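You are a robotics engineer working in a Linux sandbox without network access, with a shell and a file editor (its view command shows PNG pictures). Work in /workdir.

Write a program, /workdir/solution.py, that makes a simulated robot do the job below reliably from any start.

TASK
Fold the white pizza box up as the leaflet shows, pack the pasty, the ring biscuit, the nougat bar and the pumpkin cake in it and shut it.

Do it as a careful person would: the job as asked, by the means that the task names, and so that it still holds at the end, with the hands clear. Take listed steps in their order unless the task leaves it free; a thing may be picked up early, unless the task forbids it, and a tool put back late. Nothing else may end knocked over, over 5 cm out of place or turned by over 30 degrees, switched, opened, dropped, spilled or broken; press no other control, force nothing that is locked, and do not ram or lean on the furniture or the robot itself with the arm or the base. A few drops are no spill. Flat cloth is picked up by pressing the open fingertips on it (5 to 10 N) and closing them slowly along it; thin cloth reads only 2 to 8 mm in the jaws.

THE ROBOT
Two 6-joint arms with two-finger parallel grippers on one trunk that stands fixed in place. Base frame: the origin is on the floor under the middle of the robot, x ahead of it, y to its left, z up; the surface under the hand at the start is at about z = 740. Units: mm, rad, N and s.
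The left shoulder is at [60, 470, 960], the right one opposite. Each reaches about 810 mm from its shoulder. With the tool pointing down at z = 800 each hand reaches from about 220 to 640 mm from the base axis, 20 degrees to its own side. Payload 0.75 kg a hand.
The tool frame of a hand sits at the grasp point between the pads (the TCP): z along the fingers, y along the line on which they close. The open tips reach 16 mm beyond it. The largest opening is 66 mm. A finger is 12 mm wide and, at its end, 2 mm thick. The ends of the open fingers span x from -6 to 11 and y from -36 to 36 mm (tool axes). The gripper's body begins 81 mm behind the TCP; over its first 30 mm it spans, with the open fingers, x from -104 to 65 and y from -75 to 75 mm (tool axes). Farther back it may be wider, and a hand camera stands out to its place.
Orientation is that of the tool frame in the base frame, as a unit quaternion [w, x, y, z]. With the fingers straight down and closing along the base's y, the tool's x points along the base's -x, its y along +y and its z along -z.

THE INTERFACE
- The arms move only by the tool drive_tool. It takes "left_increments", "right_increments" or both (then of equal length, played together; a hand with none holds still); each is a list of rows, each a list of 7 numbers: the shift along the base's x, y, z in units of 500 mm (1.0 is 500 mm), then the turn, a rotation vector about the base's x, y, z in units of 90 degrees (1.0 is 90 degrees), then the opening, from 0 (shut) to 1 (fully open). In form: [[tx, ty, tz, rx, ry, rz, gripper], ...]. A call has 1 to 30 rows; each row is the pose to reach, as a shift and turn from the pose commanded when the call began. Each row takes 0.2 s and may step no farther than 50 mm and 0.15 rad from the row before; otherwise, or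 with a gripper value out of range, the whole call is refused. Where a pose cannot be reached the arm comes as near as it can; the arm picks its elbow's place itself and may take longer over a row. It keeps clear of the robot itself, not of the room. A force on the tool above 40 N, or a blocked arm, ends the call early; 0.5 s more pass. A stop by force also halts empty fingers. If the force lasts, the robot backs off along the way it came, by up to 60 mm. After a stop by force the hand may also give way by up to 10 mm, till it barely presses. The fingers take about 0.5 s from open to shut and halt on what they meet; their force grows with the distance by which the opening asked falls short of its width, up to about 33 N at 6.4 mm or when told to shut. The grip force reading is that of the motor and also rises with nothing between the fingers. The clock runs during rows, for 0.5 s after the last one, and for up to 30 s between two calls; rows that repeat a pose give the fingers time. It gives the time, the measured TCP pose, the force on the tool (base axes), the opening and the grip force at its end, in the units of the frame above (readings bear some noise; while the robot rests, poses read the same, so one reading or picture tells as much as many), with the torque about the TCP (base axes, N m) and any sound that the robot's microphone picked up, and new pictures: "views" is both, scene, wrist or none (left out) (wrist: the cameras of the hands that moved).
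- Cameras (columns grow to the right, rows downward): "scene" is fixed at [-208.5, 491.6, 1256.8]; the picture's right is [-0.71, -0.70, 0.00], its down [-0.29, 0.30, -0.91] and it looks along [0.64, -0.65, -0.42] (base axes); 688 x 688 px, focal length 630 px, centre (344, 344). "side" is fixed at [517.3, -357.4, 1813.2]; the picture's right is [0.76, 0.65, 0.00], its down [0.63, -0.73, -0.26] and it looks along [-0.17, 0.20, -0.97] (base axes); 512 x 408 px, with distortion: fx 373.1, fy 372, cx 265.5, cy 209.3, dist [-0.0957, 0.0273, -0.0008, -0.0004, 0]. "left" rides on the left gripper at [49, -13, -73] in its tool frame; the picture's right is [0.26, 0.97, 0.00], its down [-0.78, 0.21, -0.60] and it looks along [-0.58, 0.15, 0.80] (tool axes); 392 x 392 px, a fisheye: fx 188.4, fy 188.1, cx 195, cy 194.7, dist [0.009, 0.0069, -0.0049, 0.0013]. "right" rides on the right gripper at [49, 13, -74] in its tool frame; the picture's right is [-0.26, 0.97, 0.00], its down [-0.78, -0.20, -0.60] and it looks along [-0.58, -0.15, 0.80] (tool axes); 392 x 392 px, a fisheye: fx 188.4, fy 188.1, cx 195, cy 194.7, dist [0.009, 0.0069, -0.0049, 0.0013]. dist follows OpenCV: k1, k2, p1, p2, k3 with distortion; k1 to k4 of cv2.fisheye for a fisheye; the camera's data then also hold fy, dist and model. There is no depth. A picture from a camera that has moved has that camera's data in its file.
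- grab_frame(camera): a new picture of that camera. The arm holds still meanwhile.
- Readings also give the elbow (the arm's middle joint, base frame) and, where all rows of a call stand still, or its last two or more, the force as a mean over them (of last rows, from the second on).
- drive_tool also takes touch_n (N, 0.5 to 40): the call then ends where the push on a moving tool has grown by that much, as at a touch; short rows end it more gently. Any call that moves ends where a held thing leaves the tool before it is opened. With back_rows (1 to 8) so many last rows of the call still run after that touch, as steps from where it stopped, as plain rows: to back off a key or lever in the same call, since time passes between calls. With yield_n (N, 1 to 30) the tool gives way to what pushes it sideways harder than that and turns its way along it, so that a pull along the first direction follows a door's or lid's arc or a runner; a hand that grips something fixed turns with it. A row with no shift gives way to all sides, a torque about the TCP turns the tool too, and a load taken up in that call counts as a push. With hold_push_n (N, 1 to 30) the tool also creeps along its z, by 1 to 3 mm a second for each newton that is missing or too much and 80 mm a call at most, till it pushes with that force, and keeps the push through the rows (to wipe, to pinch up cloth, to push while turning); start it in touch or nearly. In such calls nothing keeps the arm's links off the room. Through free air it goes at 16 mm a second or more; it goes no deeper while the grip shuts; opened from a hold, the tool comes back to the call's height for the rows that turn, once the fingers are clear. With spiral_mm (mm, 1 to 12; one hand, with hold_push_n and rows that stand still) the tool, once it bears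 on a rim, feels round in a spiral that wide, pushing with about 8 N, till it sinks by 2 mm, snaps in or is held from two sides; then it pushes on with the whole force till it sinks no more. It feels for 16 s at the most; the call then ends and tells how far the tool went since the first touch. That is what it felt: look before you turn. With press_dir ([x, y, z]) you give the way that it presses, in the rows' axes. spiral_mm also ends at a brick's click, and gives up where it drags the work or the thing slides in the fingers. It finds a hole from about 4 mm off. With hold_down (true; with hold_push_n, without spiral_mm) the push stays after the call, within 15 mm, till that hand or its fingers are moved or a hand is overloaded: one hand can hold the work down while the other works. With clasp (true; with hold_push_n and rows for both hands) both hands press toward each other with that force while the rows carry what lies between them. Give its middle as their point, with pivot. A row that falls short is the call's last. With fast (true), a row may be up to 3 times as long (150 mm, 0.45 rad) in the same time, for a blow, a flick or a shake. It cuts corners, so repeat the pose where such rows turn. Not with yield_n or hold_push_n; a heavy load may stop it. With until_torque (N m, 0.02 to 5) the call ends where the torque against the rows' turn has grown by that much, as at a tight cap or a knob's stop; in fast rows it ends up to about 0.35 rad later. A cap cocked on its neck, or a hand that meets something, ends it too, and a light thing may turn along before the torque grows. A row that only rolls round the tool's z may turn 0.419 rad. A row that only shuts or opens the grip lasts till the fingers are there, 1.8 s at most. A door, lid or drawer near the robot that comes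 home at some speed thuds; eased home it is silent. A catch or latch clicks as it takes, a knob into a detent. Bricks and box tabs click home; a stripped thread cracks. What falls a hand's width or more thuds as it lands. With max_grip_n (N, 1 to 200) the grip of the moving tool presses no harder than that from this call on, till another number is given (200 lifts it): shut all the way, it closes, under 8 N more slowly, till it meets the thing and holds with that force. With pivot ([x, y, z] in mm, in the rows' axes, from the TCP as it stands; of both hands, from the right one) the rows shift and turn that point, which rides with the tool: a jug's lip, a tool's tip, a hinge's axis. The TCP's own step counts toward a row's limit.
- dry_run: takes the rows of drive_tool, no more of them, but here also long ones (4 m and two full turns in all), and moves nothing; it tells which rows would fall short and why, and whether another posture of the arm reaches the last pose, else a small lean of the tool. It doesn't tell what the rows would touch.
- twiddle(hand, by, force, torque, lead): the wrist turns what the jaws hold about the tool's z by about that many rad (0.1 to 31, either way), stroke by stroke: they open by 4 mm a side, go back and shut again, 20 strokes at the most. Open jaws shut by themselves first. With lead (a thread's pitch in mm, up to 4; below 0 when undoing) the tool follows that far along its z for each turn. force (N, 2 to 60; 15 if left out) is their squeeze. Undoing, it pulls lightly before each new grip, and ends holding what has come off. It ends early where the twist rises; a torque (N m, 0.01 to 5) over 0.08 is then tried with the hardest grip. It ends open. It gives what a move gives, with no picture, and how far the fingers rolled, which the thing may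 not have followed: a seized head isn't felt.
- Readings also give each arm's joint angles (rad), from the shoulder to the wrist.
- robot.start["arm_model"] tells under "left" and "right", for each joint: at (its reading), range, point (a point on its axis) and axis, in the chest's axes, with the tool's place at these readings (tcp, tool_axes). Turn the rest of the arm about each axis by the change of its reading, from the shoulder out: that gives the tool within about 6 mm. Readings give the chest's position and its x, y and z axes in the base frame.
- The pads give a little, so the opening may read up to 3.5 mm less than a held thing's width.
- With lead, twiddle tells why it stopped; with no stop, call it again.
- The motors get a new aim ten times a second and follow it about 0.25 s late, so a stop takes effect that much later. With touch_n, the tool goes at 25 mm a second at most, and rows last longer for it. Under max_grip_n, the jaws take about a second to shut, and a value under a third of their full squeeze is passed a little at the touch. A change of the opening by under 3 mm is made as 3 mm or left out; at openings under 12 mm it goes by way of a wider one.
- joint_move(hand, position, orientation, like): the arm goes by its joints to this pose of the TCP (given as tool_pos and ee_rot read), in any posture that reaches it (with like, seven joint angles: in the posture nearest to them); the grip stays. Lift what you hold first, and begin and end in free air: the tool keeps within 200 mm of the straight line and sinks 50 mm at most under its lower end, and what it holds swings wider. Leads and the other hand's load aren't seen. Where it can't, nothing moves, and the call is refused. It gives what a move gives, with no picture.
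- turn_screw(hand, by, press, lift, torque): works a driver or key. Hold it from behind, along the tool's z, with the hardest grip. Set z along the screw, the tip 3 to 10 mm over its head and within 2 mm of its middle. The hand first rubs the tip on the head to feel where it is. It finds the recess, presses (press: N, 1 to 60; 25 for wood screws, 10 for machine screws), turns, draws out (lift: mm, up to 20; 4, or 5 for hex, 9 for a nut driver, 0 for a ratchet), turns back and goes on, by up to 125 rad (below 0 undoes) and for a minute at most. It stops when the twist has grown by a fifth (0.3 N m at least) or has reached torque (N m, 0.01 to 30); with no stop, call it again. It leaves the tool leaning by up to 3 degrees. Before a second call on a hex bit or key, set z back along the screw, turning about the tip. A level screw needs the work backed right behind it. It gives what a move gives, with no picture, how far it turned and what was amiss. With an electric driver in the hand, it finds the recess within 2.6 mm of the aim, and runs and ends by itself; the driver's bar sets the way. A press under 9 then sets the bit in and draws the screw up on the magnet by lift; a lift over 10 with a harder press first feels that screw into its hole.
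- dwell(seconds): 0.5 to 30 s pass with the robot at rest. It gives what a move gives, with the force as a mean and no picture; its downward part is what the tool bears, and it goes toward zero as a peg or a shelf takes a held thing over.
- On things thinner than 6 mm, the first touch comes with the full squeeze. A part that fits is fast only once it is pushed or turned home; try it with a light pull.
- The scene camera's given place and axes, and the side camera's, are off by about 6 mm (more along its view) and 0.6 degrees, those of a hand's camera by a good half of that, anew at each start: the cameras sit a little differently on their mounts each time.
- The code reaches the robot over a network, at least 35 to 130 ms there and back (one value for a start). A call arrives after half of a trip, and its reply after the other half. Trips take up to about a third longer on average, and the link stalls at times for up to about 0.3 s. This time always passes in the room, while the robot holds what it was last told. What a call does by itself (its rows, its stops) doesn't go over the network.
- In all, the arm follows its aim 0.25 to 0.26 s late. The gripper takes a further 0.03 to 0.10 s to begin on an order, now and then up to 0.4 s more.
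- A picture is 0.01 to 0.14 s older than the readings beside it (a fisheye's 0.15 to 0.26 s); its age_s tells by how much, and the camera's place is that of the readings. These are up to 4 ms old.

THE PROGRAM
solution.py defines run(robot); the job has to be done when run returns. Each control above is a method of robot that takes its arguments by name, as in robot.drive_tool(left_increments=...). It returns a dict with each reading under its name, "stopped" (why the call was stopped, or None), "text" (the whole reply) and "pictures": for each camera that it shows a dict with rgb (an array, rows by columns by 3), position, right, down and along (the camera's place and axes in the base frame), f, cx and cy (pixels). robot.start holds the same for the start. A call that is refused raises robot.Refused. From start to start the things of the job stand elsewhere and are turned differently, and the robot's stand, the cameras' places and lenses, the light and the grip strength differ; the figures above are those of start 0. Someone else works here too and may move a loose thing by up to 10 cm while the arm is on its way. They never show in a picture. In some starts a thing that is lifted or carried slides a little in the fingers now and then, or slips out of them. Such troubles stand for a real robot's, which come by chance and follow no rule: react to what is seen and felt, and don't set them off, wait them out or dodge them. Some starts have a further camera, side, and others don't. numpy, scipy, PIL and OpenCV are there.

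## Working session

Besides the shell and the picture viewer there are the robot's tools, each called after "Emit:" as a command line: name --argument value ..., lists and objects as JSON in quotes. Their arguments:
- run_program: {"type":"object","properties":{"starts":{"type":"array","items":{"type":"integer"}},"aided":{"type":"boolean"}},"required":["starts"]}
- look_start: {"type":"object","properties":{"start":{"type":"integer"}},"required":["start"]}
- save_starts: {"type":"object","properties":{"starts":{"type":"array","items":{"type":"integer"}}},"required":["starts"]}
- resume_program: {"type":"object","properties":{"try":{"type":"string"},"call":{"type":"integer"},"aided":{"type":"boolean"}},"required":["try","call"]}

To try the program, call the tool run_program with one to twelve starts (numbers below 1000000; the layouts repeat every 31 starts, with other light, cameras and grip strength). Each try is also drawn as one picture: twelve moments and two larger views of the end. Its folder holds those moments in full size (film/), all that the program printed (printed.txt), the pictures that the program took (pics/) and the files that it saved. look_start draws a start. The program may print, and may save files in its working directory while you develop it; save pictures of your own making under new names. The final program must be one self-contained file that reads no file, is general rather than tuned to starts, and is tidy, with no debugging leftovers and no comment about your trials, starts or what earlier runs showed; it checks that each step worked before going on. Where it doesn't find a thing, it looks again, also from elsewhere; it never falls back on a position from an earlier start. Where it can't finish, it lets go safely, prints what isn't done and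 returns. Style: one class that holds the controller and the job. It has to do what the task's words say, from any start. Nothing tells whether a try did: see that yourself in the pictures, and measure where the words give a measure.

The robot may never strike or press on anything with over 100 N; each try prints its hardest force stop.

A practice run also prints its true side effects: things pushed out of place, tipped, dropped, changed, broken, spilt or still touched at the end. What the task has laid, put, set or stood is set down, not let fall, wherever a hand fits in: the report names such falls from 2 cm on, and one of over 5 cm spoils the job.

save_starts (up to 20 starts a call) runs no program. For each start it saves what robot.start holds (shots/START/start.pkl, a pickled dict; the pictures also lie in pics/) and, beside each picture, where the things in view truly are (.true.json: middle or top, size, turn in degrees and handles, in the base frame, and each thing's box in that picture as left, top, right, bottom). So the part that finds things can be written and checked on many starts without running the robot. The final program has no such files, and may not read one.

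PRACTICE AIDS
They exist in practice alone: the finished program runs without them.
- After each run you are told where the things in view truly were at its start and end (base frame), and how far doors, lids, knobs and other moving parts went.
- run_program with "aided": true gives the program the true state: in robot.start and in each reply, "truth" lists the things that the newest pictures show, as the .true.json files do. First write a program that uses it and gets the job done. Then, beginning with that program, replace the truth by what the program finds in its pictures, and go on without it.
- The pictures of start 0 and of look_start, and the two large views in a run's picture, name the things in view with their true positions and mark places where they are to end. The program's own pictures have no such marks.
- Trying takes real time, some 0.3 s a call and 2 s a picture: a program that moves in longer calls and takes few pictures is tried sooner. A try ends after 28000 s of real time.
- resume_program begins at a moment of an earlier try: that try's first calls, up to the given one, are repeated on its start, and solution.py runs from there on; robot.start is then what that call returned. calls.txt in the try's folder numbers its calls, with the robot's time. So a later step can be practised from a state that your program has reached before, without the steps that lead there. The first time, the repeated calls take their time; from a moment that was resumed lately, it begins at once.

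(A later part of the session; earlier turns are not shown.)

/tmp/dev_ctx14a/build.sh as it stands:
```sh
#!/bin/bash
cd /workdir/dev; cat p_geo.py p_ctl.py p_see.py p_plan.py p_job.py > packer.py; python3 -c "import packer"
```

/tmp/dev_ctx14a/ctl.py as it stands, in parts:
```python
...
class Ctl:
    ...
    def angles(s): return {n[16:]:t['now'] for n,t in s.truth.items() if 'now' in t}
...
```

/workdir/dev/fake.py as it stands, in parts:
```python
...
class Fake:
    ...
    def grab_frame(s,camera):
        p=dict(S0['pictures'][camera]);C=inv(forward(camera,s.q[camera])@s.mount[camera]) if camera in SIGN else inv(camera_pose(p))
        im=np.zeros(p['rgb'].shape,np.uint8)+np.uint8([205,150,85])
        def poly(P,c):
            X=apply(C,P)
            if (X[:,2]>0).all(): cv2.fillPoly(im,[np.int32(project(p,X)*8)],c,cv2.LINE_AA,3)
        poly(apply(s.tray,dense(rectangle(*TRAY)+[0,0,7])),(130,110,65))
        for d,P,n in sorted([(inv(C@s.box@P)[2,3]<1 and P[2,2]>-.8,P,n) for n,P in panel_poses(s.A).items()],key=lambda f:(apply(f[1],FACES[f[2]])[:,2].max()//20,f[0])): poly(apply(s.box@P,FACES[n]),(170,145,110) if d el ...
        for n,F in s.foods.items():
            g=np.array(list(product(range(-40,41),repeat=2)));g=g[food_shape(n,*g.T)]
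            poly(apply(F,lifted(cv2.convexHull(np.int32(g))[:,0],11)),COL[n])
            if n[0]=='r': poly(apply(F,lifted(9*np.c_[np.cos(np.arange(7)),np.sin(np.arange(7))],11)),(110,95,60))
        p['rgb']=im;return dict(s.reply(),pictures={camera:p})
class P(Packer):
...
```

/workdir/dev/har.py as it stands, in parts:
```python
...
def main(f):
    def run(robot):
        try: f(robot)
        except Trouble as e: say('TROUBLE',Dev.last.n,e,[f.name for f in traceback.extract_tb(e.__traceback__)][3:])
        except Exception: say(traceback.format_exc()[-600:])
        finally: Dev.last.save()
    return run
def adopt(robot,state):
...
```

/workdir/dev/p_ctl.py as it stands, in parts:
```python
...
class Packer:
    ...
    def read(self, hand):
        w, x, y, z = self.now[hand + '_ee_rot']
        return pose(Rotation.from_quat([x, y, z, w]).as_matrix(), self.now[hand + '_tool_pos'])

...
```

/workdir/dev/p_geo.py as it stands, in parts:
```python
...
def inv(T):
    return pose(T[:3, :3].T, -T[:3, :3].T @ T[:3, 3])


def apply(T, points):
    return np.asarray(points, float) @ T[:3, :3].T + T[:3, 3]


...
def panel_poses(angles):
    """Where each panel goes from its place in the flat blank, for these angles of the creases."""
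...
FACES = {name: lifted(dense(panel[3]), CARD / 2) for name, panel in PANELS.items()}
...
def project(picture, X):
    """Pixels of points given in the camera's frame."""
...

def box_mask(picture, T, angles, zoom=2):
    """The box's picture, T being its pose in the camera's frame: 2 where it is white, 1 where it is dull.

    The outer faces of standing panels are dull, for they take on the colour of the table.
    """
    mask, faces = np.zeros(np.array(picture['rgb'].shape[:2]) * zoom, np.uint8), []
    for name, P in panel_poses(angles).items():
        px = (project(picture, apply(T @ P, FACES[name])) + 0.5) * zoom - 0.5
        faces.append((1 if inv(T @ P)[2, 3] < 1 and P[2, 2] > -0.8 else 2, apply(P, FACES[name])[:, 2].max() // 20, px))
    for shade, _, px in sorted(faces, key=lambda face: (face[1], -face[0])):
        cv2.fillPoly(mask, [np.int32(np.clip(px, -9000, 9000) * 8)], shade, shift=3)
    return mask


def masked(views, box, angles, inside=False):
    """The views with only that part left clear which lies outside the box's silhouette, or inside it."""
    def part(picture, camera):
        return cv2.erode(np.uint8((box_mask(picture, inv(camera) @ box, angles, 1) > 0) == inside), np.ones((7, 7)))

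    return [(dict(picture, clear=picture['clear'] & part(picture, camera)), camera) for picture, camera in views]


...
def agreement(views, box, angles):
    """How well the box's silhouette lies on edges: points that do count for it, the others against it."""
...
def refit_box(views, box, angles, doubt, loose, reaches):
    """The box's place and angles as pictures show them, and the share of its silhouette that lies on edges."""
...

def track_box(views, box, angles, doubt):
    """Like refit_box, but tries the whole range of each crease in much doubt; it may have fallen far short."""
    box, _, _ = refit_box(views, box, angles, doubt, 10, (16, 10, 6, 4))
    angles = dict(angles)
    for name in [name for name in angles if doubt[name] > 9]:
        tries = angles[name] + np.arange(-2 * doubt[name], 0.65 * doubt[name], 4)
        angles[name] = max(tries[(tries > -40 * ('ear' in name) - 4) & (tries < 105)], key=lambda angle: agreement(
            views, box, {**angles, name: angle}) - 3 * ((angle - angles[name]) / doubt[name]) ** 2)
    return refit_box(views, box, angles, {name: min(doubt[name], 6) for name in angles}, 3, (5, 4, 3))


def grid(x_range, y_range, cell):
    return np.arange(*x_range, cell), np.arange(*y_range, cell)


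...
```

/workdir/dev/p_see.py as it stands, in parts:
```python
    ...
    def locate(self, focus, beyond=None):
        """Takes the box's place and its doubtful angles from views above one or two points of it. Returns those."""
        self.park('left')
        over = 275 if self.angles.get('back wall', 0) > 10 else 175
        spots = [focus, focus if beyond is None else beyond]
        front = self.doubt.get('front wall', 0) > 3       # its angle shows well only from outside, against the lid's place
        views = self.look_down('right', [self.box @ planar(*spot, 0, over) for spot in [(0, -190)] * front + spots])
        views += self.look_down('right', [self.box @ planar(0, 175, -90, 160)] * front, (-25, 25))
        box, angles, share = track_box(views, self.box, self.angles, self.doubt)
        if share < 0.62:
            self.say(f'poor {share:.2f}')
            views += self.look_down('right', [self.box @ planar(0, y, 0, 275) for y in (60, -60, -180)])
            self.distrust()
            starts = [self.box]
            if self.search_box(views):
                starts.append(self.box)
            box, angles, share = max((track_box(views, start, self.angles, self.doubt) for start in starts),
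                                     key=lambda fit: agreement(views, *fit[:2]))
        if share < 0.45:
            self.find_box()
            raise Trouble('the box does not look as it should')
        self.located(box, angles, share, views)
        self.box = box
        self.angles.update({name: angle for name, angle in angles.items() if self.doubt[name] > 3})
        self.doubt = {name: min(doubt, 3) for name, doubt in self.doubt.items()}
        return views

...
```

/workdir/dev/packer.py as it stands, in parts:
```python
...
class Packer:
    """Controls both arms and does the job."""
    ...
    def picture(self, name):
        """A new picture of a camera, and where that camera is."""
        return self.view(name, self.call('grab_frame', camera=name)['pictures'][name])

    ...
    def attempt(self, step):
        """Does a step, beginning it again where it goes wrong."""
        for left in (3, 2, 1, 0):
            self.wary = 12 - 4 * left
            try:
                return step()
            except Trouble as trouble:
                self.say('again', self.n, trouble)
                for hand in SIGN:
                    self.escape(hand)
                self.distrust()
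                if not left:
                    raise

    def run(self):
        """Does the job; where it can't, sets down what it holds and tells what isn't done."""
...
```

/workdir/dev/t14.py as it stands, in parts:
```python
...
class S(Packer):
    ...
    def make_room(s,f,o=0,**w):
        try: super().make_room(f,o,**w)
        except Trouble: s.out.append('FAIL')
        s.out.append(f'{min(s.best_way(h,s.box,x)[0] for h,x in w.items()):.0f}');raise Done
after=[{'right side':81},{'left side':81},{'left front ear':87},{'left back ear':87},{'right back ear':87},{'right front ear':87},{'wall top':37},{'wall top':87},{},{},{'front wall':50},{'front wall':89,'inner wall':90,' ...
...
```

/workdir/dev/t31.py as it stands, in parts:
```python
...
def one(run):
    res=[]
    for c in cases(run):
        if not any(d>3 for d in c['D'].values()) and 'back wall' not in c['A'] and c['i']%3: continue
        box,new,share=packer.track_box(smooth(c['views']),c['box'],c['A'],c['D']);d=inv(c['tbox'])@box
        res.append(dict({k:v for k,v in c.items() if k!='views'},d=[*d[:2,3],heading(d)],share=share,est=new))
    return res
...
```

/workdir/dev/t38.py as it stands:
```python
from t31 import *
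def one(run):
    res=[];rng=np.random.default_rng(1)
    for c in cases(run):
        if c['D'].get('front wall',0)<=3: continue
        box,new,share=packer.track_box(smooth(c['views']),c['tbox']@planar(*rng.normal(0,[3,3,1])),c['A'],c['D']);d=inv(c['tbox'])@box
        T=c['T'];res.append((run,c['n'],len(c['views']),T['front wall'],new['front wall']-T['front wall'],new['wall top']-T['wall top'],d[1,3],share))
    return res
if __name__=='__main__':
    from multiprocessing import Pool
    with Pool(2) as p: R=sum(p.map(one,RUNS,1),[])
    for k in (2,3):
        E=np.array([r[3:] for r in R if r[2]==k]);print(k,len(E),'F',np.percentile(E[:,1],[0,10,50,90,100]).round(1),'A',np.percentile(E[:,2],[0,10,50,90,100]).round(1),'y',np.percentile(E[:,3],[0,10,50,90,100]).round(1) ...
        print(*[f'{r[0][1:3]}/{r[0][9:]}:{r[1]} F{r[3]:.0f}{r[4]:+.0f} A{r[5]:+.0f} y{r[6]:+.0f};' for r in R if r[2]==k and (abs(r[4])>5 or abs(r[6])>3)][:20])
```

```bash
cd /workdir/dev; python - <<'E'
s=open('p_geo.py').read()
a=s.index('def box_mask(');b=s.index('def masked(')
s=s[:a]+'''def box_mask(picture, T, angles, zoom=2):
    """The box's picture, T being its pose in the camera's frame: 2 where it is white, 1 where it is dull.

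    Until the inner wall is rolled over, its outer face takes on the colour of the table.
    """
    mask, poses = np.zeros(np.array(picture['rgb'].shape[:2]) * zoom, np.uint8), panel_poses(angles)
    dull = [name for name in ('wall top', 'inner wall') if inv(T @ poses[name])[2, 3] < 1 and angles.get('inner wall', 0) < 80]
    for name in sorted(poses, key=lambda name: name in dull):
        px = (project(picture, apply(T @ poses[name], FACES[name])) + 0.5) * zoom - 0.5
        cv2.fillPoly(mask, [np.int32(np.clip(px, -9000, 9000) * 8)], 2 - (name in dull), shift=3)
    return mask


'''+s[b:]
open('p_geo.py','w').write(s)
s=open('fake.py').read()
s=s.replace("inv(C@s.box@P)[2,3]<1 and P[2,2]>-.8,P,n)","inv(C@s.box@P)[2,3]<1 and n in('wall top','inner wall') and s.A.get('inner wall',0)<80,P,n)").replace("key=lambda f:(apply(f[1],FACES[f[2]])[:,2].max()//20,f[0])","key=lambda f:f[0]")
open('fake.py','w').write(s)
E
sh build.sh; python t38.py; python t31.py
```

```text
2 46 F [-13.8  -5.4  -1.8   1.4   6.4] A [-12.   -3.1   0.5   4.2  38.6] y [-18.   -0.6   0.3   1.3   2.8] sh [0.6 0.8 0.9]
93/17:415 F39-5 A+0 y-0; 93/30:408 F39-6 A+1 y-1; 94/5:361 F34-6 A+1 y-0; 97/312:468 F41-14 A+0 y-18; 97/323:442 F23+6 A-5 y-0; 97/323:569 F44-6 A+39 y+1; 97/334:449 F32-8 A-5 y+0;
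3 41 F [-47.1 -14.5  -1.1  -0.5   1.8] A [-2.6 -0.7  3.3  5.4  9.8] y [-26.4  -7.4   1.    1.7   3.1] sh [0.3 0.6 0.8]
98/361:391 F26-14 A+6 y-7; 98/361:405 F37-14 A+4 y-11; 98/361:433 F47-17 A+7 y-14; 98/361:458 F41-31 A+1 y-20; 98/361:517 F41-5 A+5 y-3; 98/361:532 F45-7 A-3 y-3; 98/361:564 F51-36 A+3 y-26; 98/362:442 F23-9 A+6 y-5; 98/364:560 F84-47 A+1 y+3;
1262 box [[0.51, 0.54, 0.12], [1.64, 1.5, 0.34], [2.42, 2.4, 0.49]] share [0.13, 0.57, 0.75, 0.82, 0.9]
s 382 [-18.9  -2.   -0.8   1.   14.8] rms 1.8 364/81:-19 364/81:+15
F 87 [-72.9  -7.8  -1.2   1.5  13.4] rms 9.9 17/23:-7 5/34:-6 312/41:-13 323/23:+6 323/44:-6 334/32:-8 361/37:-15 361/41:-31 361/41:+9 361/45:+13 361/47:-17 361/51:-11 362/23:-9 364/84:-73
A 109 [-12.1  -3.6  -1.    0.8  37.4] rms 4.4 5/68:-6 323/85:-12 323/34:+37 364/63:-11
K 39 [-7.7 -5.6 -2.6  3.7 10.6] rms 4.5 310/82:+7 313/82:+10 313/82:-8 319/29:-7 320/82:+11 356/28:-6
w 214 [-35.3  -5.4  -0.8   2.8  13.4] rms 7.2 11/9:-8 5/9:-6 7/22:+6 310/95:-33 310/89:-14 310/93:-33 310/89:-13 312/35:-35 313/31:-35 313/90:-15 313/94:-32 313/90:-14 320/96:-33 320/90:-13
P 91 [-45.5 -13.9   0.1   2.2  39.7] rms 14.3 313/48:+35 313/48:+37 313/48:+37 320/46:+40 334/36:-14 334/45:-14 334/68:-19 353/89:-44 355/88:-36 356/88:-33 359/89:-40 360/88:-44 361/89:-36 362/89:-31
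93/17:813[ -2.2 -63.4   0.6] 97/310:1001[-0.7 -5.   0.2] 97/310:1051[-0.6 -6.5  0.2] 97/310:1097[-5.7 -2.3  0.4] 97/312:468[ -0.3 -16.8   0.2] 97/313:1063[-11.2  -4.6  -0. ] 97/313:1069[ 0.3 -8.5 -0.1] 97/313:1106[-20.5  -3.8   0.1] 97/313:1112[ 0.2  8.  -0. ] 97/320:971[-1.2 -8.6  0.1] 97/320:1007[-6.  -3.4  0.2] 98/359:636[10.8 -2.2 -1.9]
```

```bash
cd /workdir/dev; python - <<'E'
s=open('p_geo.py').read()
a=s.index('def track_box(');b=s.index('def grid(')
s=s[:a]+'''def scan_creases(views, box, angles, doubt):
    """Like refit_box, but tries the whole range of each crease in much doubt; it may have fallen far short."""
    angles = dict(angles)
    for name in [name for name in angles if doubt[name] > 9]:
        tries = angles[name] + np.arange(-2 * doubt[name], 0.65 * doubt[name], 4)
        angles[name] = max(tries[(tries > -40 * ('ear' in name) - 4) & (tries < 105)], key=lambda angle: agreement(
            views, box, {**angles, name: angle}) - 3 * ((angle - angles[name]) / doubt[name]) ** 2)
    return refit_box(views, box, angles, {name: min(doubt[name], 6) for name in angles}, 3, (5, 4, 3))


def track_box(views, starts, angles, doubt):
    """The best fit of the box near any of these places."""
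    starts = starts + [refit_box(views, box, angles, doubt, 10, (16, 10, 6, 4))[0] for box in starts]
    return max((scan_creases(views, box, angles, doubt) for box in starts), key=lambda fit: agreement(views, *fit[:2]))


'''+s[b:]
open('p_geo.py','w').write(s)
s=open('p_see.py').read()
s=s.replace("track_box(views, self.box, self.angles, self.doubt)","track_box(views, [self.box], self.angles, self.doubt)")
s=s.replace('''            box, angles, share = max((track_box(views, start, self.angles, self.doubt) for start in starts),
                                     key=lambda fit: agreement(views, *fit[:2]))
''','''            box, angles, share = track_box(views, starts, self.angles, self.doubt)
''')
open('p_see.py','w').write(s)
E
sed -i "s/smooth(c\['views'\]),c\['box'\],/smooth(c['views']),[c['box']],/" t31.py; sed -i "s/c\['tbox'\]@planar(\*rng.normal(0,\[3,3,1\]))/[c['tbox']@planar(*rng.normal(0,[2,2,.5]))]/" t38.py
sh build.sh; python t38.py; python t31.py
```

```text
2 46 F [-8.5 -5.4 -1.6  2.1 16.5] A [-14.4  -3.8   0.1   4.   36.7] y [-1.7 -0.5  0.5  1.2  2.8] sh [0.7 0.8 0.9]
93/17:404 F23-7 A-4 y+1; 93/30:408 F39-6 A+1 y-1; 93/5:375 F37-5 A+1 y-0; 94/5:361 F34-6 A+1 y-0; 97/323:456 F23+17 A-8 y+1; 97/323:569 F44-6 A+37 y+1; 97/334:449 F32-8 A-5 y+0;
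3 41 F [-45.5  -1.7  -0.9  -0.   14. ] A [-5.5 -1.5  2.9  4.7 10.5] y [-4.7  0.5  1.1  1.7  3.3] sh [0.4 0.8 0.8]
98/361:532 F45+14 A-2 y+1; 98/362:442 F23-9 A+6 y-5; 98/364:560 F84-45 A+1 y+3;
1262 box [[0.49, 0.53, 0.12], [1.61, 1.47, 0.34], [2.29, 2.19, 0.49]] share [0.13, 0.68, 0.76, 0.82, 0.9]
s 382 [-13.6  -2.   -0.8   1.   11.2] rms 1.6 364/81:-14 364/81:+11
F 87 [-72.9  -5.9  -1.2   1.    6.4] rms 9.1 5/34:-6 323/23:+6 323/44:-6 334/32:-8 361/41:-10 361/47:-17 361/51:-11 362/23:-9 364/84:-73 364/42:-26
A 109 [-12.1  -3.1  -0.8   2.   37.4] rms 4.3 323/85:-12 323/34:+37 364/63:-12
K 39 [-6.2 -5.4 -2.8  3.3 10.6] rms 4.3 310/27:-6 313/82:+10 319/29:-6 320/82:+11 356/28:-6
w 214 [-48.9  -5.6  -0.8   2.7  13.4] rms 7.5 11/9:-8 5/9:-6 7/22:+7 310/95:-33 310/89:-13 310/93:-49 310/89:-13 312/35:-35 313/31:-35 313/90:-15 313/94:-32 313/90:-14 319/12:-7 320/96:-33
P 91 [-49.1 -19.2  -0.1   2.4  40.8] rms 15.4 313/48:+35 313/48:+41 313/48:+41 320/46:+39 334/36:-14 334/45:-49 334/68:-19 353/89:-44 355/88:-36 356/88:-34 359/89:-40 360/88:-44 361/89:-36 362/89:-34
93/17:813[ -2.2 -63.4   0.6] 97/310:1097[-5.5 -2.7  0.3] 97/313:1069[ 0.3 -8.5 -0.1] 97/320:971[-1.2 -8.6  0.1] 98/361:517[-0.4 -6.5  0.3] 98/361:548[ -0.9 -13.    0.3] 98/361:564[ -1.2 -18.7   0.6] 98/362:442[-1.2 -4.7  0.1] 98/364:560[ -0.3 -41.2   0.1] 98/364:591[-10.7 -40.2  -0.2]
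```

```bash
cd /workdir/dev; cat > final.py <<'E'
"""packer.py -> final solution without the logging calls"""
import re,sys
out=[]
for l in open('/workdir/dev/packer.py'):
    if re.match(r'\s*self\.(tell|say|food|located|spotted|checked)\(',l): continue
    out.append(l)
s=''.join(out).replace('except Trouble as trouble:\n                for hand','except Trouble:\n                for hand')
s=s.rstrip('\n')+'\n\n\ndef run(robot):\n    Packer(robot).run()\n'
open(sys.argv[1],'w').write(s)
E
python final.py /tmp/final.py; python -m pyflakes /tmp/final.py 2>&1 | head; python -c "
import sys;sys.path.insert(0,'/tmp');import final"; grep -n "truth\|self\.n\b" /tmp/final.py; timeout 500 python fake.py 0.0 3 4 5 6 7 8 10 16 20 25 26 27 28 29
```

```text
python3.13: No module named pyflakes
3 in4 tray1 fo >430,-268,-5 lo >400,-196,0 fo >430,-244,25 ra >400,-196,0 br T130 >370,-64,15 pu >400,-196,0 T131 OK 42s
4 in4 tray4 pr >410,-244,-10 lo >400,-196,0 fo >430,-244,25 ra >400,-196,5 br T130 >350,-76,15 pu >400,-196,5 T130 OK 43s
5 in4 tray3 lo >400,-196,-0 fo >440,-136,-15 br T130 >350,-76,15 pu >400,-196,5 T133 OK 37s
6 in4 tray0 fo >400,-196,5 pr >400,-244,-10 lo >400,-196,0 fo >430,-244,25 ra >400,-196,5 br >350,-76,15 OK 35s
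7 in4 tray4 fo >380,-268,-13 fo >400,-268,5 pr >390,-268,-10 lo >400,-220,0 fo >430,-172,-25 fo >400,-196,5 br >350,-76,15 pa T112 pu T117 OK 39s
8 in4 tray0 fo >400,-196,5 pr >400,-244,-10 lo >400,-196,0 fo >440,-136,-15 br >350,-76,15 OK 34s
10 in4 tray0 fo >400,-196,5 pr >400,-244,-10 lo >400,-196,-0 fo >400,-256,25 ra >400,-196,5 br >350,-76,15 OK 36s
16 in4 tray1 sw >400,-196,5 pr >400,-244,-10 lo >400,-196,-0 fo >430,-244,25 ra >400,-196,5 br >350,-76,15 pa T48 pu T48 OK 40s
20 in4 tray0 pr >400,-244,-10 lo >400,-196,-0 fo >400,-256,25 ra >400,-196,5 br >350,-76,15 OK 37s
25 in4 tray0 fo >400,-196,5 pr >400,-244,-10 lo >400,-196,-0 fo >430,-244,25 ra >400,-196,5 br >350,-76,15 OK 38s
26 in4 tray0 pr >410,-244,-10 lo >400,-196,-0 fo >430,-244,25 ra >400,-196,5 br >330,-76,5 sh >400,-196,5 OK 38s
27 in4 tray2 fo >440,-196,-15 sw >400,-196,5 pr >410,-244,-10 lo >400,-196,0 fo >440,-136,-15 br >350,-76,15 pa T120 pu >400,-196,5 T120 OK 40s
28 in4 tray3 fo >400,-196,5 pr >410,-244,-10 lo >400,-196,-0 fo >440,-136,-15 br >350,-76,15 pa T30 pu >400,-196,5 T32 OK 37s
29 in4 tray1 fo >400,-196,-0 pr >440,-268,-5 lo >400,-196,-0 fo >440,-280,20 ra >400,-196,-0 br >370,-52,5 pa T125 pu >400,-196,-0 T124 OK 37s
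```

```bash
cd /workdir; cat solution.py; cp -r dev /tmp/dev_ctx14b
```

```text
import sys; sys.path.insert(0,'/workdir/dev')
from har import *
@main
def run(robot):
    c=Dev(robot); c.attempt(lambda: c.look_round(c.calibrate())); c.gauge(); c.mark('cal'); c.go()
```

Emit:
run_program --starts '[345,347,366,357,361,398,399,400,401,379,377,380]' --aided true

```text
start 345: the program ran to its end; ended at 2249 s after 966 calls; force stops 1, the hardest at 40 N; side effects: none; picture: runs/099_start345/film.png
truly, at the start (base frame, mm): white pizza box middle [424.0, -236.0, 741.0], turned -174.0 degrees; pasty middle [559.0, 68.0, 754.0], turned -92.0 degrees; white pizza box inside top [424.0, -237.0, 742.0], turned -174.0 degrees; ring biscuit middle [484.0, 88.0, 753.0], turned -96.0 degrees; nougat bar middle [414.0, 77.0, 753.0], turned -99.0 degrees; pumpkin cake middle [358.0, 94.0, 754.0], turned -94.0 degrees; baking sheet middle [461.0, 79.0, 744.0], turned -96.0 degrees; white pizza box right side middle [308.0, -248.0, 741.0], turned to 0.0 degrees (shut 90.0, open 0.0); white pizza box back wall middle [437.0, -356.0, 741.0], turned to -0.0 degrees (shut 90.0, open 0.0); white pizza box inner wall middle [406.0, -60.0, 741.0], turned to 0.0 degrees (shut 90.0, open 0.0); white pizza box front wall middle [412.0, -115.0, 741.0], turned to -0.0 degrees (shut 90.0, open 0.0); white pizza box left side middle [540.0, -224.0, 741.0], turned to 0.0 degrees (shut 90.0, open 0.0); white pizza box right back ear middle [321.0, -368.0, 741.0], turned to 0.0 degrees (shut 90.0, open 0.0); white pizza box wall top middle [409.0, -87.0, 741.0], turned to -0.0 degrees (shut 90.0, open 0.0); white pizza box right front ear middle [296.0, -126.0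, 741.0], turned to -0.0 degrees (shut 90.0, open 0.0); white pizza box left back ear middle [553.0, -343.0, 741.0], turned to 0.0 degrees (shut 90.0, open 0.0)
truly, at the end (base frame, mm): white pizza box middle [401.0, -191.0, 741.0], turned -175.0 degrees; pasty middle [436.0, -229.0, 753.0], turned -87.0 degrees; white pizza box inside top [401.0, -193.0, 742.0], turned -175.0 degrees; ring biscuit middle [369.0, -156.0, 751.0], turned -140.0 degrees; nougat bar middle [367.0, -236.0, 751.0], turned -85.0 degrees; pumpkin cake middle [432.0, -154.0, 752.0], turned -85.0 degrees; white pizza box back wall middle [409.0, -288.0, 767.0], turned to 87.8 degrees (shut 90.0, open 0.0); white pizza box lid middle [401.0, -198.0, 794.0], turned to 91.0 degrees (shut 90.0, open 0.0); white pizza box right back ear middle [345.0, -288.0, 767.0], turned to 91.8 degrees (shut 90.0, open 0.0); white pizza box left back ear middle [472.0, -277.0, 767.0], turned to 92.5 degrees (shut 90.0, open 0.0); white pizza box right lid wing middle [314.0, -201.0, 774.0], turned to 90.1 degrees (shut 90.0, open 0.0); white pizza box left lid wing middle [485.0, -186.0, 774.0], turned to 99.0 degrees (shut 90.0, open 0.0); white pizza box right side middle [310.0, -199.0, 767.0], turned to 89.5 degrees (shut 90.0, open 0.0); white pizza box left side middle [492.0, -184.0, 767.0], turned to 89.5 degrees (shut 90.0, open 0.0); white pizza box wall top middle [393.0, -99.0, 792.0], turned to 90.5 degrees (shut 90.0, open 0.0); white pizza box lid flap middle [394.0, -106.0, 774.0], turned to 88.6 degrees (shut 90.0, open 0.0)
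truly, parts that move: white pizza box right side turns from 90 (shut) to 0 (open) degrees: 0 at the start, 0 to 140 on the way, 89.5 at the end; white pizza box back wall turns from 90 (shut) to 0 (open) degrees: -0 at the start, -2.9 to 90.8 on the way, 87.8 at the end; white pizza box inner wall turns from 90 (shut) to 0 (open) degrees: 0 at the start, 0 to 105.6 on the way, 88.6 at the end; white pizza box front wall turns from 90 (shut) to 0 (open) degrees: -0 at the start, -0.1 to 90.5 on the way, 89.4 at the end; white pizza box left side turns from 90 (shut) to 0 (open) degrees: 0 at the start, 0 to 141.4 on the way, 89.5 at the end; white pizza box right back ear turns from 90 (shut) to 0 (open) degrees: 0 at the start, -8.5 to 155.2 on the way, 91.8 at the end; white pizza box wall top turns from 90 (shut) to 0 (open) degrees: -0 at the start, -0 to 145.5 on the way, 90.5 at the end; white pizza box right front ear turns from 90 (shut) to 0 (open) degrees: -0 at the start, -8.5 to 153.4 on the way, 89.6 at the end

start 347: the program ran to its end; ended at 2198 s after 987 calls; force stops 2, the hardest at 40 N; side effects: none; picture: runs/099_start347/film.png
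truly, at the start (base frame, mm): white pizza box middle [375.0, -160.0, 741.0], turned -173.0 degrees; pasty middle [304.0, 338.0, 754.0], turned 9.0 degrees; white pizza box inside top [375.0, -161.0, 742.0], turned -173.0 degrees; ring biscuit middle [299.0, 261.0, 753.0], turned 5.0 degrees; nougat bar middle [323.0, 195.0, 753.0], turned 2.0 degrees; pumpkin cake middle [319.0, 136.0, 754.0], turned 7.0 degrees; white pizza box front wall middle [360.0, -40.0, 741.0], turned to -0.0 degrees (shut 90.0, open 0.0); white pizza box wall top middle [356.0, -12.0, 741.0], turned to -0.0 degrees (shut 90.0, open 0.0); white pizza box inner wall middle [353.0, 16.0, 741.0], turned to 0.0 degrees (shut 90.0, open 0.0); white pizza box right front ear middle [244.0, -53.0, 741.0], turned to -0.0 degrees (shut 90.0, open 0.0); white pizza box left front ear middle [475.0, -24.0, 741.0], turned to -0.0 degrees (shut 90.0, open 0.0); white pizza box right side middle [259.0, -174.0, 741.0], turned to 0.0 degrees (shut 90.0, open 0.0); white pizza box left side middle [491.0, -145.0, 741.0], turned to 0.0 degrees (shut 90.0, open 0.0); baking sheet middle [313.0, 240.0, 744.0], turned 5.0 degrees; white pizza box back wall middle [390.0, -280.0, 741.0], turned to -0.0 degrees (shut 90.0, open 0.0); white pizza box right back ear middle [275.0, -294.0, 741.0], turned to 0.0 degrees (shut 90.0, open 0.0)
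truly, at the end (base frame, mm): white pizza box middle [396.0, -193.0, 741.0], turned -176.0 degrees; pasty middle [433.0, -232.0, 753.0], turned 94.0 degrees; white pizza box inside top [396.0, -195.0, 742.0], turned -176.0 degrees; ring biscuit middle [366.0, -157.0, 751.0], turned -40.0 degrees; nougat bar middle [364.0, -237.0, 751.0], turned 94.0 degrees; pumpkin cake middle [429.0, -155.0, 752.0], turned 94.0 degrees; white pizza box back wall middle [404.0, -289.0, 767.0], turned to 87.8 degrees (shut 90.0, open 0.0); white pizza box lid middle [397.0, -199.0, 793.0], turned to 91.0 degrees (shut 90.0, open 0.0); white pizza box right back ear middle [340.0, -289.0, 767.0], turned to 92.6 degrees (shut 90.0, open 0.0); white pizza box left back ear middle [467.0, -279.0, 767.0], turned to 93.0 degrees (shut 90.0, open 0.0); baking sheet middle [313.0, 240.0, 744.0], turned 5.0 degrees; white pizza box right lid wing middle [309.0, -202.0, 773.0], turned to 90.2 degrees (shut 90.0, open 0.0); white pizza box left lid wing middle [481.0, -189.0, 774.0], turned to 96.3 degrees (shut 90.0, open 0.0); white pizza box right side middle [305.0, -200.0, 767.0], turned to 89.5 degrees (shut 90.0, open 0.0); white pizza box left side middle [487.0, -186.0, 767.0], turned to 89.5 degrees (shut 90.0, open 0.0); white pizza box wall top middle [389.0, -100.0, 792.0], turned to 91.2 degrees (shut 90.0, open 0.0)
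truly, parts that move: white pizza box front wall turns from 90 (shut) to 0 (open) degrees: -0 at the start, -0.1 to 90.4 on the way, 89.5 at the end; white pizza box wall top turns from 90 (shut) to 0 (open) degrees: -0 at the start, -0 to 152.3 on the way, 91.2 at the end; white pizza box inner wall turns from 90 (shut) to 0 (open) degrees: 0 at the start, 0 to 106.7 on the way, 88 at the end; white pizza box right front ear turns from 90 (shut) to 0 (open) degrees: -0 at the start, -9.1 to 151.4 on the way, 89.6 at the end; white pizza box left front ear turns from 90 (shut) to 0 (open) degrees: -0 at the start, -12 to 148.5 on the way, 89.6 at the end; white pizza box right side turns from 90 (shut) to 0 (open) degrees: 0 at the start, 0 to 139.6 on the way, 89.5 at the end; white pizza box left side turns from 90 (shut) to 0 (open) degrees: 0 at the start, 0 to 141.7 on the way, 89.5 at the end; white pizza box back wall turns from 90 (shut) to 0 (open) degrees: -0 at the start, -0.6 to 90.8 on the way, 87.8 at the end

start 366: the program ran to its end; ended at 2121 s after 923 calls; force stops 0; side effects: none; picture: runs/099_start366/film.png
truly, at the start (base frame, mm): white pizza box middle [412.0, -108.0, 741.0], turned 173.0 degrees; pasty middle [617.0, 255.0, 754.0], turned -84.0 degrees; white pizza box inside top [412.0, -110.0, 742.0], turned 173.0 degrees; ring biscuit middle [539.0, 264.0, 753.0], turned -88.0 degrees; nougat bar middle [472.0, 243.0, 753.0], turned -91.0 degrees; pumpkin cake middle [414.0, 251.0, 754.0], turned -86.0 degrees; white pizza box right front ear middle [312.0, 28.0, 741.0], turned to -0.0 degrees (shut 90.0, open 0.0); white pizza box right side middle [297.0, -93.0, 741.0], turned to 0.0 degrees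 (shut 90.0, open 0.0); white pizza box front wall middle [428.0, 12.0, 741.0], turned to -0.0 degrees (shut 90.0, open 0.0); white pizza box wall top middle [431.0, 40.0, 741.0], turned to -0.0 degrees (shut 90.0, open 0.0); white pizza box inner wall middle [435.0, 67.0, 741.0], turned to 0.0 degrees (shut 90.0, open 0.0); white pizza box right back ear middle [282.0, -213.0, 741.0], turned to 0.0 degrees (shut 90.0, open 0.0); white pizza box back wall middle [397.0, -228.0, 741.0], turned to -0.0 degrees (shut 90.0, open 0.0); white pizza box left front ear middle [543.0, -2.0, 741.0], turned to -0.0 degrees (shut 90.0, open 0.0); white pizza box left side middle [528.0, -123.0, 741.0], turned to 0.0 degrees (shut 90.0, open 0.0); white pizza box left back ear middle [513.0, -242.0, 741.0], turned to 0.0 degrees (shut 90.0, open 0.0)
truly, at the end (base frame, mm): white pizza box middle [314.0, -84.0, 741.0], turned -176.0 degrees; pasty middle [350.0, -120.0, 753.0], turned -84.0 degrees; white pizza box inside top [314.0, -86.0, 742.0], turned -176.0 degrees; ring biscuit middle [283.0, -48.0, 751.0], turned -173.0 degrees; nougat bar middle [281.0, -130.0, 751.0], turned -86.0 degrees; pumpkin cake middle [346.0, -45.0, 752.0], turned -86.0 degrees; white pizza box back wall middle [322.0, -181.0, 767.0], turned to 87.7 degrees (shut 90.0, open 0.0); white pizza box right back ear middle [258.0, -181.0, 767.0], turned to 91.3 degrees (shut 90.0, open 0.0); white pizza box lid middle [315.0, -91.0, 793.0], turned to 91.4 degrees (shut 90.0, open 0.0); white pizza box left back ear middle [385.0, -171.0, 767.0], turned to 91.7 degrees (shut 90.0, open 0.0); white pizza box right lid wing middle [228.0, -93.0, 773.0], turned to 90.1 degrees (shut 90.0, open 0.0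); white pizza box left lid wing middle [400.0, -80.0, 773.0], turned to 95.2 degrees (shut 90.0, open 0.0); white pizza box right side middle [223.0, -91.0, 767.0], turned to 89.5 degrees (shut 90.0, open 0.0); white pizza box left side middle [406.0, -78.0, 767.0], turned to 89.5 degrees (shut 90.0, open 0.0); white pizza box wall top middle [307.0, 8.0, 792.0], turned to 90.4 degrees (shut 90.0, open 0.0); baking sheet middle [518.0, 251.0, 744.0], turned -88.0 degrees
truly, parts that move: white pizza box right front ear turns from 90 (shut) to 0 (open) degrees: -0 at the start, -12.8 to 154.2 on the way, 89.6 at the end; white pizza box right side turns from 90 (shut) to 0 (open) degrees: 0 at the start, 0 to 142.1 on the way, 89.5 at the end; white pizza box front wall turns from 90 (shut) to 0 (open) degrees: -0 at the start, -0.1 to 90.4 on the way, 89.4 at the end; white pizza box wall top turns from 90 (shut) to 0 (open) degrees: -0 at the start, -0 to 148 on the way, 90.4 at the end; white pizza box inner wall turns from 90 (shut) to 0 (open) degrees: 0 at the start, 0 to 105.8 on the way, 88.8 at the end; white pizza box right back ear turns from 90 (shut) to 0 (open) degrees: 0 at the start, -12.8 to 154.6 on the way, 91.3 at the end; white pizza box back wall turns from 90 (shut) to 0 (open) degrees: -0 at the start, -2.7 to 90.8 on the way, 87.7 at the end; white pizza box left front ear turns from 90 (shut) to 0 (open) degrees: -0 at the start, -8.2 to 147.6 on the way, 89.6 at the end

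start 357: the program ran to its end; ended at 2166 s after 968 calls; force stops 0; side effects: none; picture: runs/099_start357/film.png
truly, at the start (base frame, mm): white pizza box middle [389.0, -174.0, 741.0], turned 174.0 degrees; pasty middle [442.0, 247.0, 754.0], turned 84.0 degrees; white pizza box inside top [389.0, -175.0, 742.0], turned 174.0 degrees; ring biscuit middle [516.0, 222.0, 753.0], turned 80.0 degrees; nougat bar middle [586.0, 228.0, 753.0], turned 77.0 degrees; pumpkin cake middle [641.0, 209.0, 754.0], turned 82.0 degrees; white pizza box front wall middle [401.0, -53.0, 741.0], turned to -0.0 degrees (shut 90.0, open 0.0); white pizza box wall top middle [404.0, -25.0, 741.0], turned to -0.0 degrees (shut 90.0, open 0.0); white pizza box right front ear middle [286.0, -40.0, 741.0], turned to -0.0 degrees (shut 90.0, open 0.0); white pizza box inner wall middle [407.0, 2.0, 741.0], turned to -0.0 degrees (shut 90.0, open 0.0); white pizza box right side middle [273.0, -162.0, 741.0], turned to 0.0 degrees (shut 90.0, open 0.0); white pizza box left front ear middle [517.0, -64.0, 741.0], turned to -0.0 degrees (shut 90.0, open 0.0); baking sheet middle [539.0, 230.0, 744.0], turned 80.0 degrees; white pizza box left side middle [505.0, -186.0, 741.0], turned to 0.0 degrees (shut 90.0, open 0.0); white pizza box back wall middle [377.0, -294.0, 741.0], turned to -0.0 degrees (shut 90.0, open 0.0); white pizza box right back ear middle [261.0, -282.0, 741.0], turned to 0.0 degrees (shut 90.0, open 0.0)
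truly, at the end (base frame, mm): white pizza box middle [406.0, -191.0, 741.0], turned -174.0 degrees; pasty middle [443.0, -228.0, 753.0], turned 96.0 degrees; white pizza box inside top [406.0, -193.0, 742.0], turned -174.0 degrees; ring biscuit middle [375.0, -152.0, 751.0], turned 23.0 degrees; nougat bar middle [373.0, -237.0, 751.0], turned 96.0 degrees; pumpkin cake middle [438.0, -151.0, 752.0], turned 96.0 degrees; white pizza box back wall middle [415.0, -287.0, 767.0], turned to 87.8 degrees (shut 90.0, open 0.0); white pizza box lid middle [406.0, -197.0, 793.0], turned to 91.5 degrees (shut 90.0, open 0.0); white pizza box right back ear middle [351.0, -290.0, 767.0], turned to 90.1 degrees (shut 90.0, open 0.0); white pizza box left back ear middle [478.0, -276.0, 767.0], turned to 92.3 degrees (shut 90.0, open 0.0); white pizza box left lid wing middle [491.0, -185.0, 773.0], turned to 94.3 degrees (shut 90.0, open 0.0); white pizza box right lid wing middle [319.0, -202.0, 773.0], turned to 90.4 degrees (shut 90.0, open 0.0); white pizza box right side middle [315.0, -200.0, 767.0], turned to 89.4 degrees (shut 90.0, open 0.0); white pizza box left side middle [497.0, -182.0, 767.0], turned to 89.5 degrees (shut 90.0, open 0.0); white pizza box wall top middle [397.0, -99.0, 792.0], turned to 90.1 degrees (shut 90.0, open 0.0); white pizza box lid flap middle [397.0, -106.0, 773.0], turned to 88.2 degrees (shut 90.0, open 0.0)
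truly, parts that move: white pizza box front wall turns from 90 (shut) to 0 (open) degrees: -0 at the start, -0.1 to 90.8 on the way, 89.4 at the end; white pizza box wall top turns from 90 (shut) to 0 (open) degrees: -0 at the start, -0 to 151.8 on the way, 90.1 at the end; white pizza box right front ear turns from 90 (shut) to 0 (open) degrees: -0 at the start, -0.1 to 150.5 on the way, 89.6 at the end; white pizza box inner wall turns from 90 (shut) to 0 (open) degrees: -0 at the start, -0 to 105.7 on the way, 89.1 at the end; white pizza box right side turns from 90 (shut) to 0 (open) degrees: 0 at the start, 0 to 135.4 on the way, 89.4 at the end; white pizza box left front ear turns from 90 (shut) to 0 (open) degrees: -0 at the start, -4.8 to 146.1 on the way, 89.6 at the end; white pizza box left side turns from 90 (shut) to 0 (open) degrees: 0 at the start, 0 to 138.2 on the way, 89.5 at the end; white pizza box back wall turns from 90 (shut) to 0 (open) degrees: -0 at the start, -2.8 to 90.8 on the way, 87.8 at the end

start 361: the program ran to its end; ended at 2161 s after 952 calls; force stops 0; side effects: none; picture: runs/099_start361/film.png
truly, at the start (base frame, mm): white pizza box middle [373.0, -194.0, 741.0], turned 164.0 degrees; pasty middle [360.0, 224.0, 754.0], turned 101.0 degrees; white pizza box inside top [373.0, -195.0, 742.0], turned 164.0 degrees; ring biscuit middle [438.0, 222.0, 753.0], turned 97.0 degrees; nougat bar middle [503.0, 249.0, 753.0], turned 94.0 degrees; pumpkin cake middle [562.0, 246.0, 754.0], turned 99.0 degrees; white pizza box right front ear middle [294.0, -45.0, 741.0], turned to -0.0 degrees (shut 90.0, open 0.0); white pizza box front wall middle [406.0, -78.0, 741.0], turned to -0.0 degrees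 (shut 90.0, open 0.0); white pizza box wall top middle [413.0, -50.0, 741.0], turned to -0.0 degrees (shut 90.0, open 0.0); white pizza box right side middle [261.0, -163.0, 741.0], turned to 0.0 degrees (shut 90.0, open 0.0); white pizza box inner wall middle [421.0, -24.0, 741.0], turned to -0.0 degrees (shut 90.0, open 0.0); baking sheet middle [458.0, 237.0, 744.0], turned 97.0 degrees; white pizza box left front ear middle [518.0, -108.0, 741.0], turned to -0.0 degrees (shut 90.0, open 0.0); white pizza box left side middle [485.0, -225.0, 741.0], turned to 0.0 degrees (shut 90.0, open 0.0); white pizza box right back ear middle [229.0, -279.0, 741.0], turned to 0.0 degrees (shut 90.0, open 0.0); white pizza box back wall middle [341.0, -311.0, 741.0], turned to -0.0 degrees (shut 90.0, open 0.0)
truly, at the end (base frame, mm): white pizza box middle [314.0, -75.0, 741.0], turned -176.0 degrees; pasty middle [348.0, -109.0, 753.0], turned 93.0 degrees; white pizza box inside top [314.0, -76.0, 742.0], turned -176.0 degrees; ring biscuit middle [283.0, -38.0, 751.0], turned 51.0 degrees; nougat bar middle [281.0, -121.0, 751.0], turned 94.0 degrees; pumpkin cake middle [346.0, -33.0, 752.0], turned 93.0 degrees; white pizza box back wall middle [321.0, -171.0, 767.0], turned to 87.9 degrees (shut 90.0, open 0.0); white pizza box left back ear middle [384.0, -162.0, 767.0], turned to 93.1 degrees (shut 90.0, open 0.0); white pizza box lid middle [315.0, -81.0, 793.0], turned to 91.1 degrees (shut 90.0, open 0.0); white pizza box right back ear middle [257.0, -171.0, 767.0], turned to 90.8 degrees (shut 90.0, open 0.0); white pizza box left lid wing middle [400.0, -71.0, 773.0], turned to 94.0 degrees (shut 90.0, open 0.0); white pizza box right lid wing middle [228.0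, -83.0, 773.0], turned to 90.5 degrees (shut 90.0, open 0.0); white pizza box left side middle [406.0, -69.0, 767.0], turned to 89.5 degrees (shut 90.0, open 0.0); white pizza box right side middle [223.0, -81.0, 767.0], turned to 89.5 degrees (shut 90.0, open 0.0); baking sheet middle [458.0, 237.0, 744.0], turned 97.0 degrees; white pizza box wall top middle [308.0, 18.0, 792.0], turned to 87.9 degrees (shut 90.0, open 0.0)
truly, parts that move: white pizza box right front ear turns from 90 (shut) to 0 (open) degrees: -0 at the start, -8.4 to 153.6 on the way, 89.6 at the end; white pizza box front wall turns from 90 (shut) to 0 (open) degrees: -0 at the start, -0.1 to 90.6 on the way, 89.4 at the end; white pizza box wall top turns from 90 (shut) to 0 (open) degrees: -0 at the start, -0 to 146 on the way, 87.9 at the end; white pizza box right side turns from 90 (shut) to 0 (open) degrees: 0 at the start, 0 to 139.9 on the way, 89.5 at the end; white pizza box inner wall turns from 90 (shut) to 0 (open) degrees: -0 at the start, -0 to 107 on the way, 91.3 at the end; white pizza box left front ear turns from 90 (shut) to 0 (open) degrees: -0 at the start, -9.2 to 147.2 on the way, 89.6 at the end; white pizza box left side turns from 90 (shut) to 0 (open) degrees: 0 at the start, 0 to 140.3 on the way, 89.5 at the end; white pizza box right back ear turns from 90 (shut) to 0 (open) degrees: 0 at the start, -8.4 to 153.3 on the way, 90.8 at the end

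start 398: the program ran to its end; ended at 2124 s after 891 calls; force stops 0; side effects: none; picture: runs/099_start398/film.png
truly, at the start (base frame, mm): white pizza box middle [461.0, -244.0, 741.0], turned -173.0 degrees; pasty middle [353.0, 146.0, 754.0], turned 87.0 degrees; white pizza box inside top [461.0, -245.0, 742.0], turned -173.0 degrees; ring biscuit middle [428.0, 125.0, 753.0], turned 83.0 degrees; nougat bar middle [497.0, 134.0, 753.0], turned 80.0 degrees; pumpkin cake middle [554.0, 116.0, 754.0], turned 85.0 degrees; baking sheet middle [451.0, 134.0, 744.0], turned 83.0 degrees; white pizza box right front ear middle [330.0, -137.0, 741.0], turned to -0.0 degrees (shut 90.0, open 0.0); white pizza box right side middle [345.0, -258.0, 741.0], turned to 0.0 degrees (shut 90.0, open 0.0); white pizza box front wall middle [446.0, -124.0, 741.0], turned to -0.0 degrees (shut 90.0, open 0.0); white pizza box wall top middle [442.0, -96.0, 741.0], turned to -0.0 degrees (shut 90.0, open 0.0); white pizza box inner wall middle [439.0, -68.0, 741.0], turned to 0.0 degrees (shut 90.0, open 0.0); white pizza box right back ear middle [361.0, -378.0, 741.0], turned to 0.0 degrees (shut 90.0, open 0.0); white pizza box left front ear middle [561.0, -108.0, 741.0], turned to -0.0 degrees (shut 90.0, open 0.0); white pizza box back wall middle [476.0, -364.0, 741.0], turned to -0.0 degrees (shut 90.0, open 0.0); white pizza box left side middle [577.0, -229.0, 741.0], turned to 0.0 degrees (shut 90.0, open 0.0)
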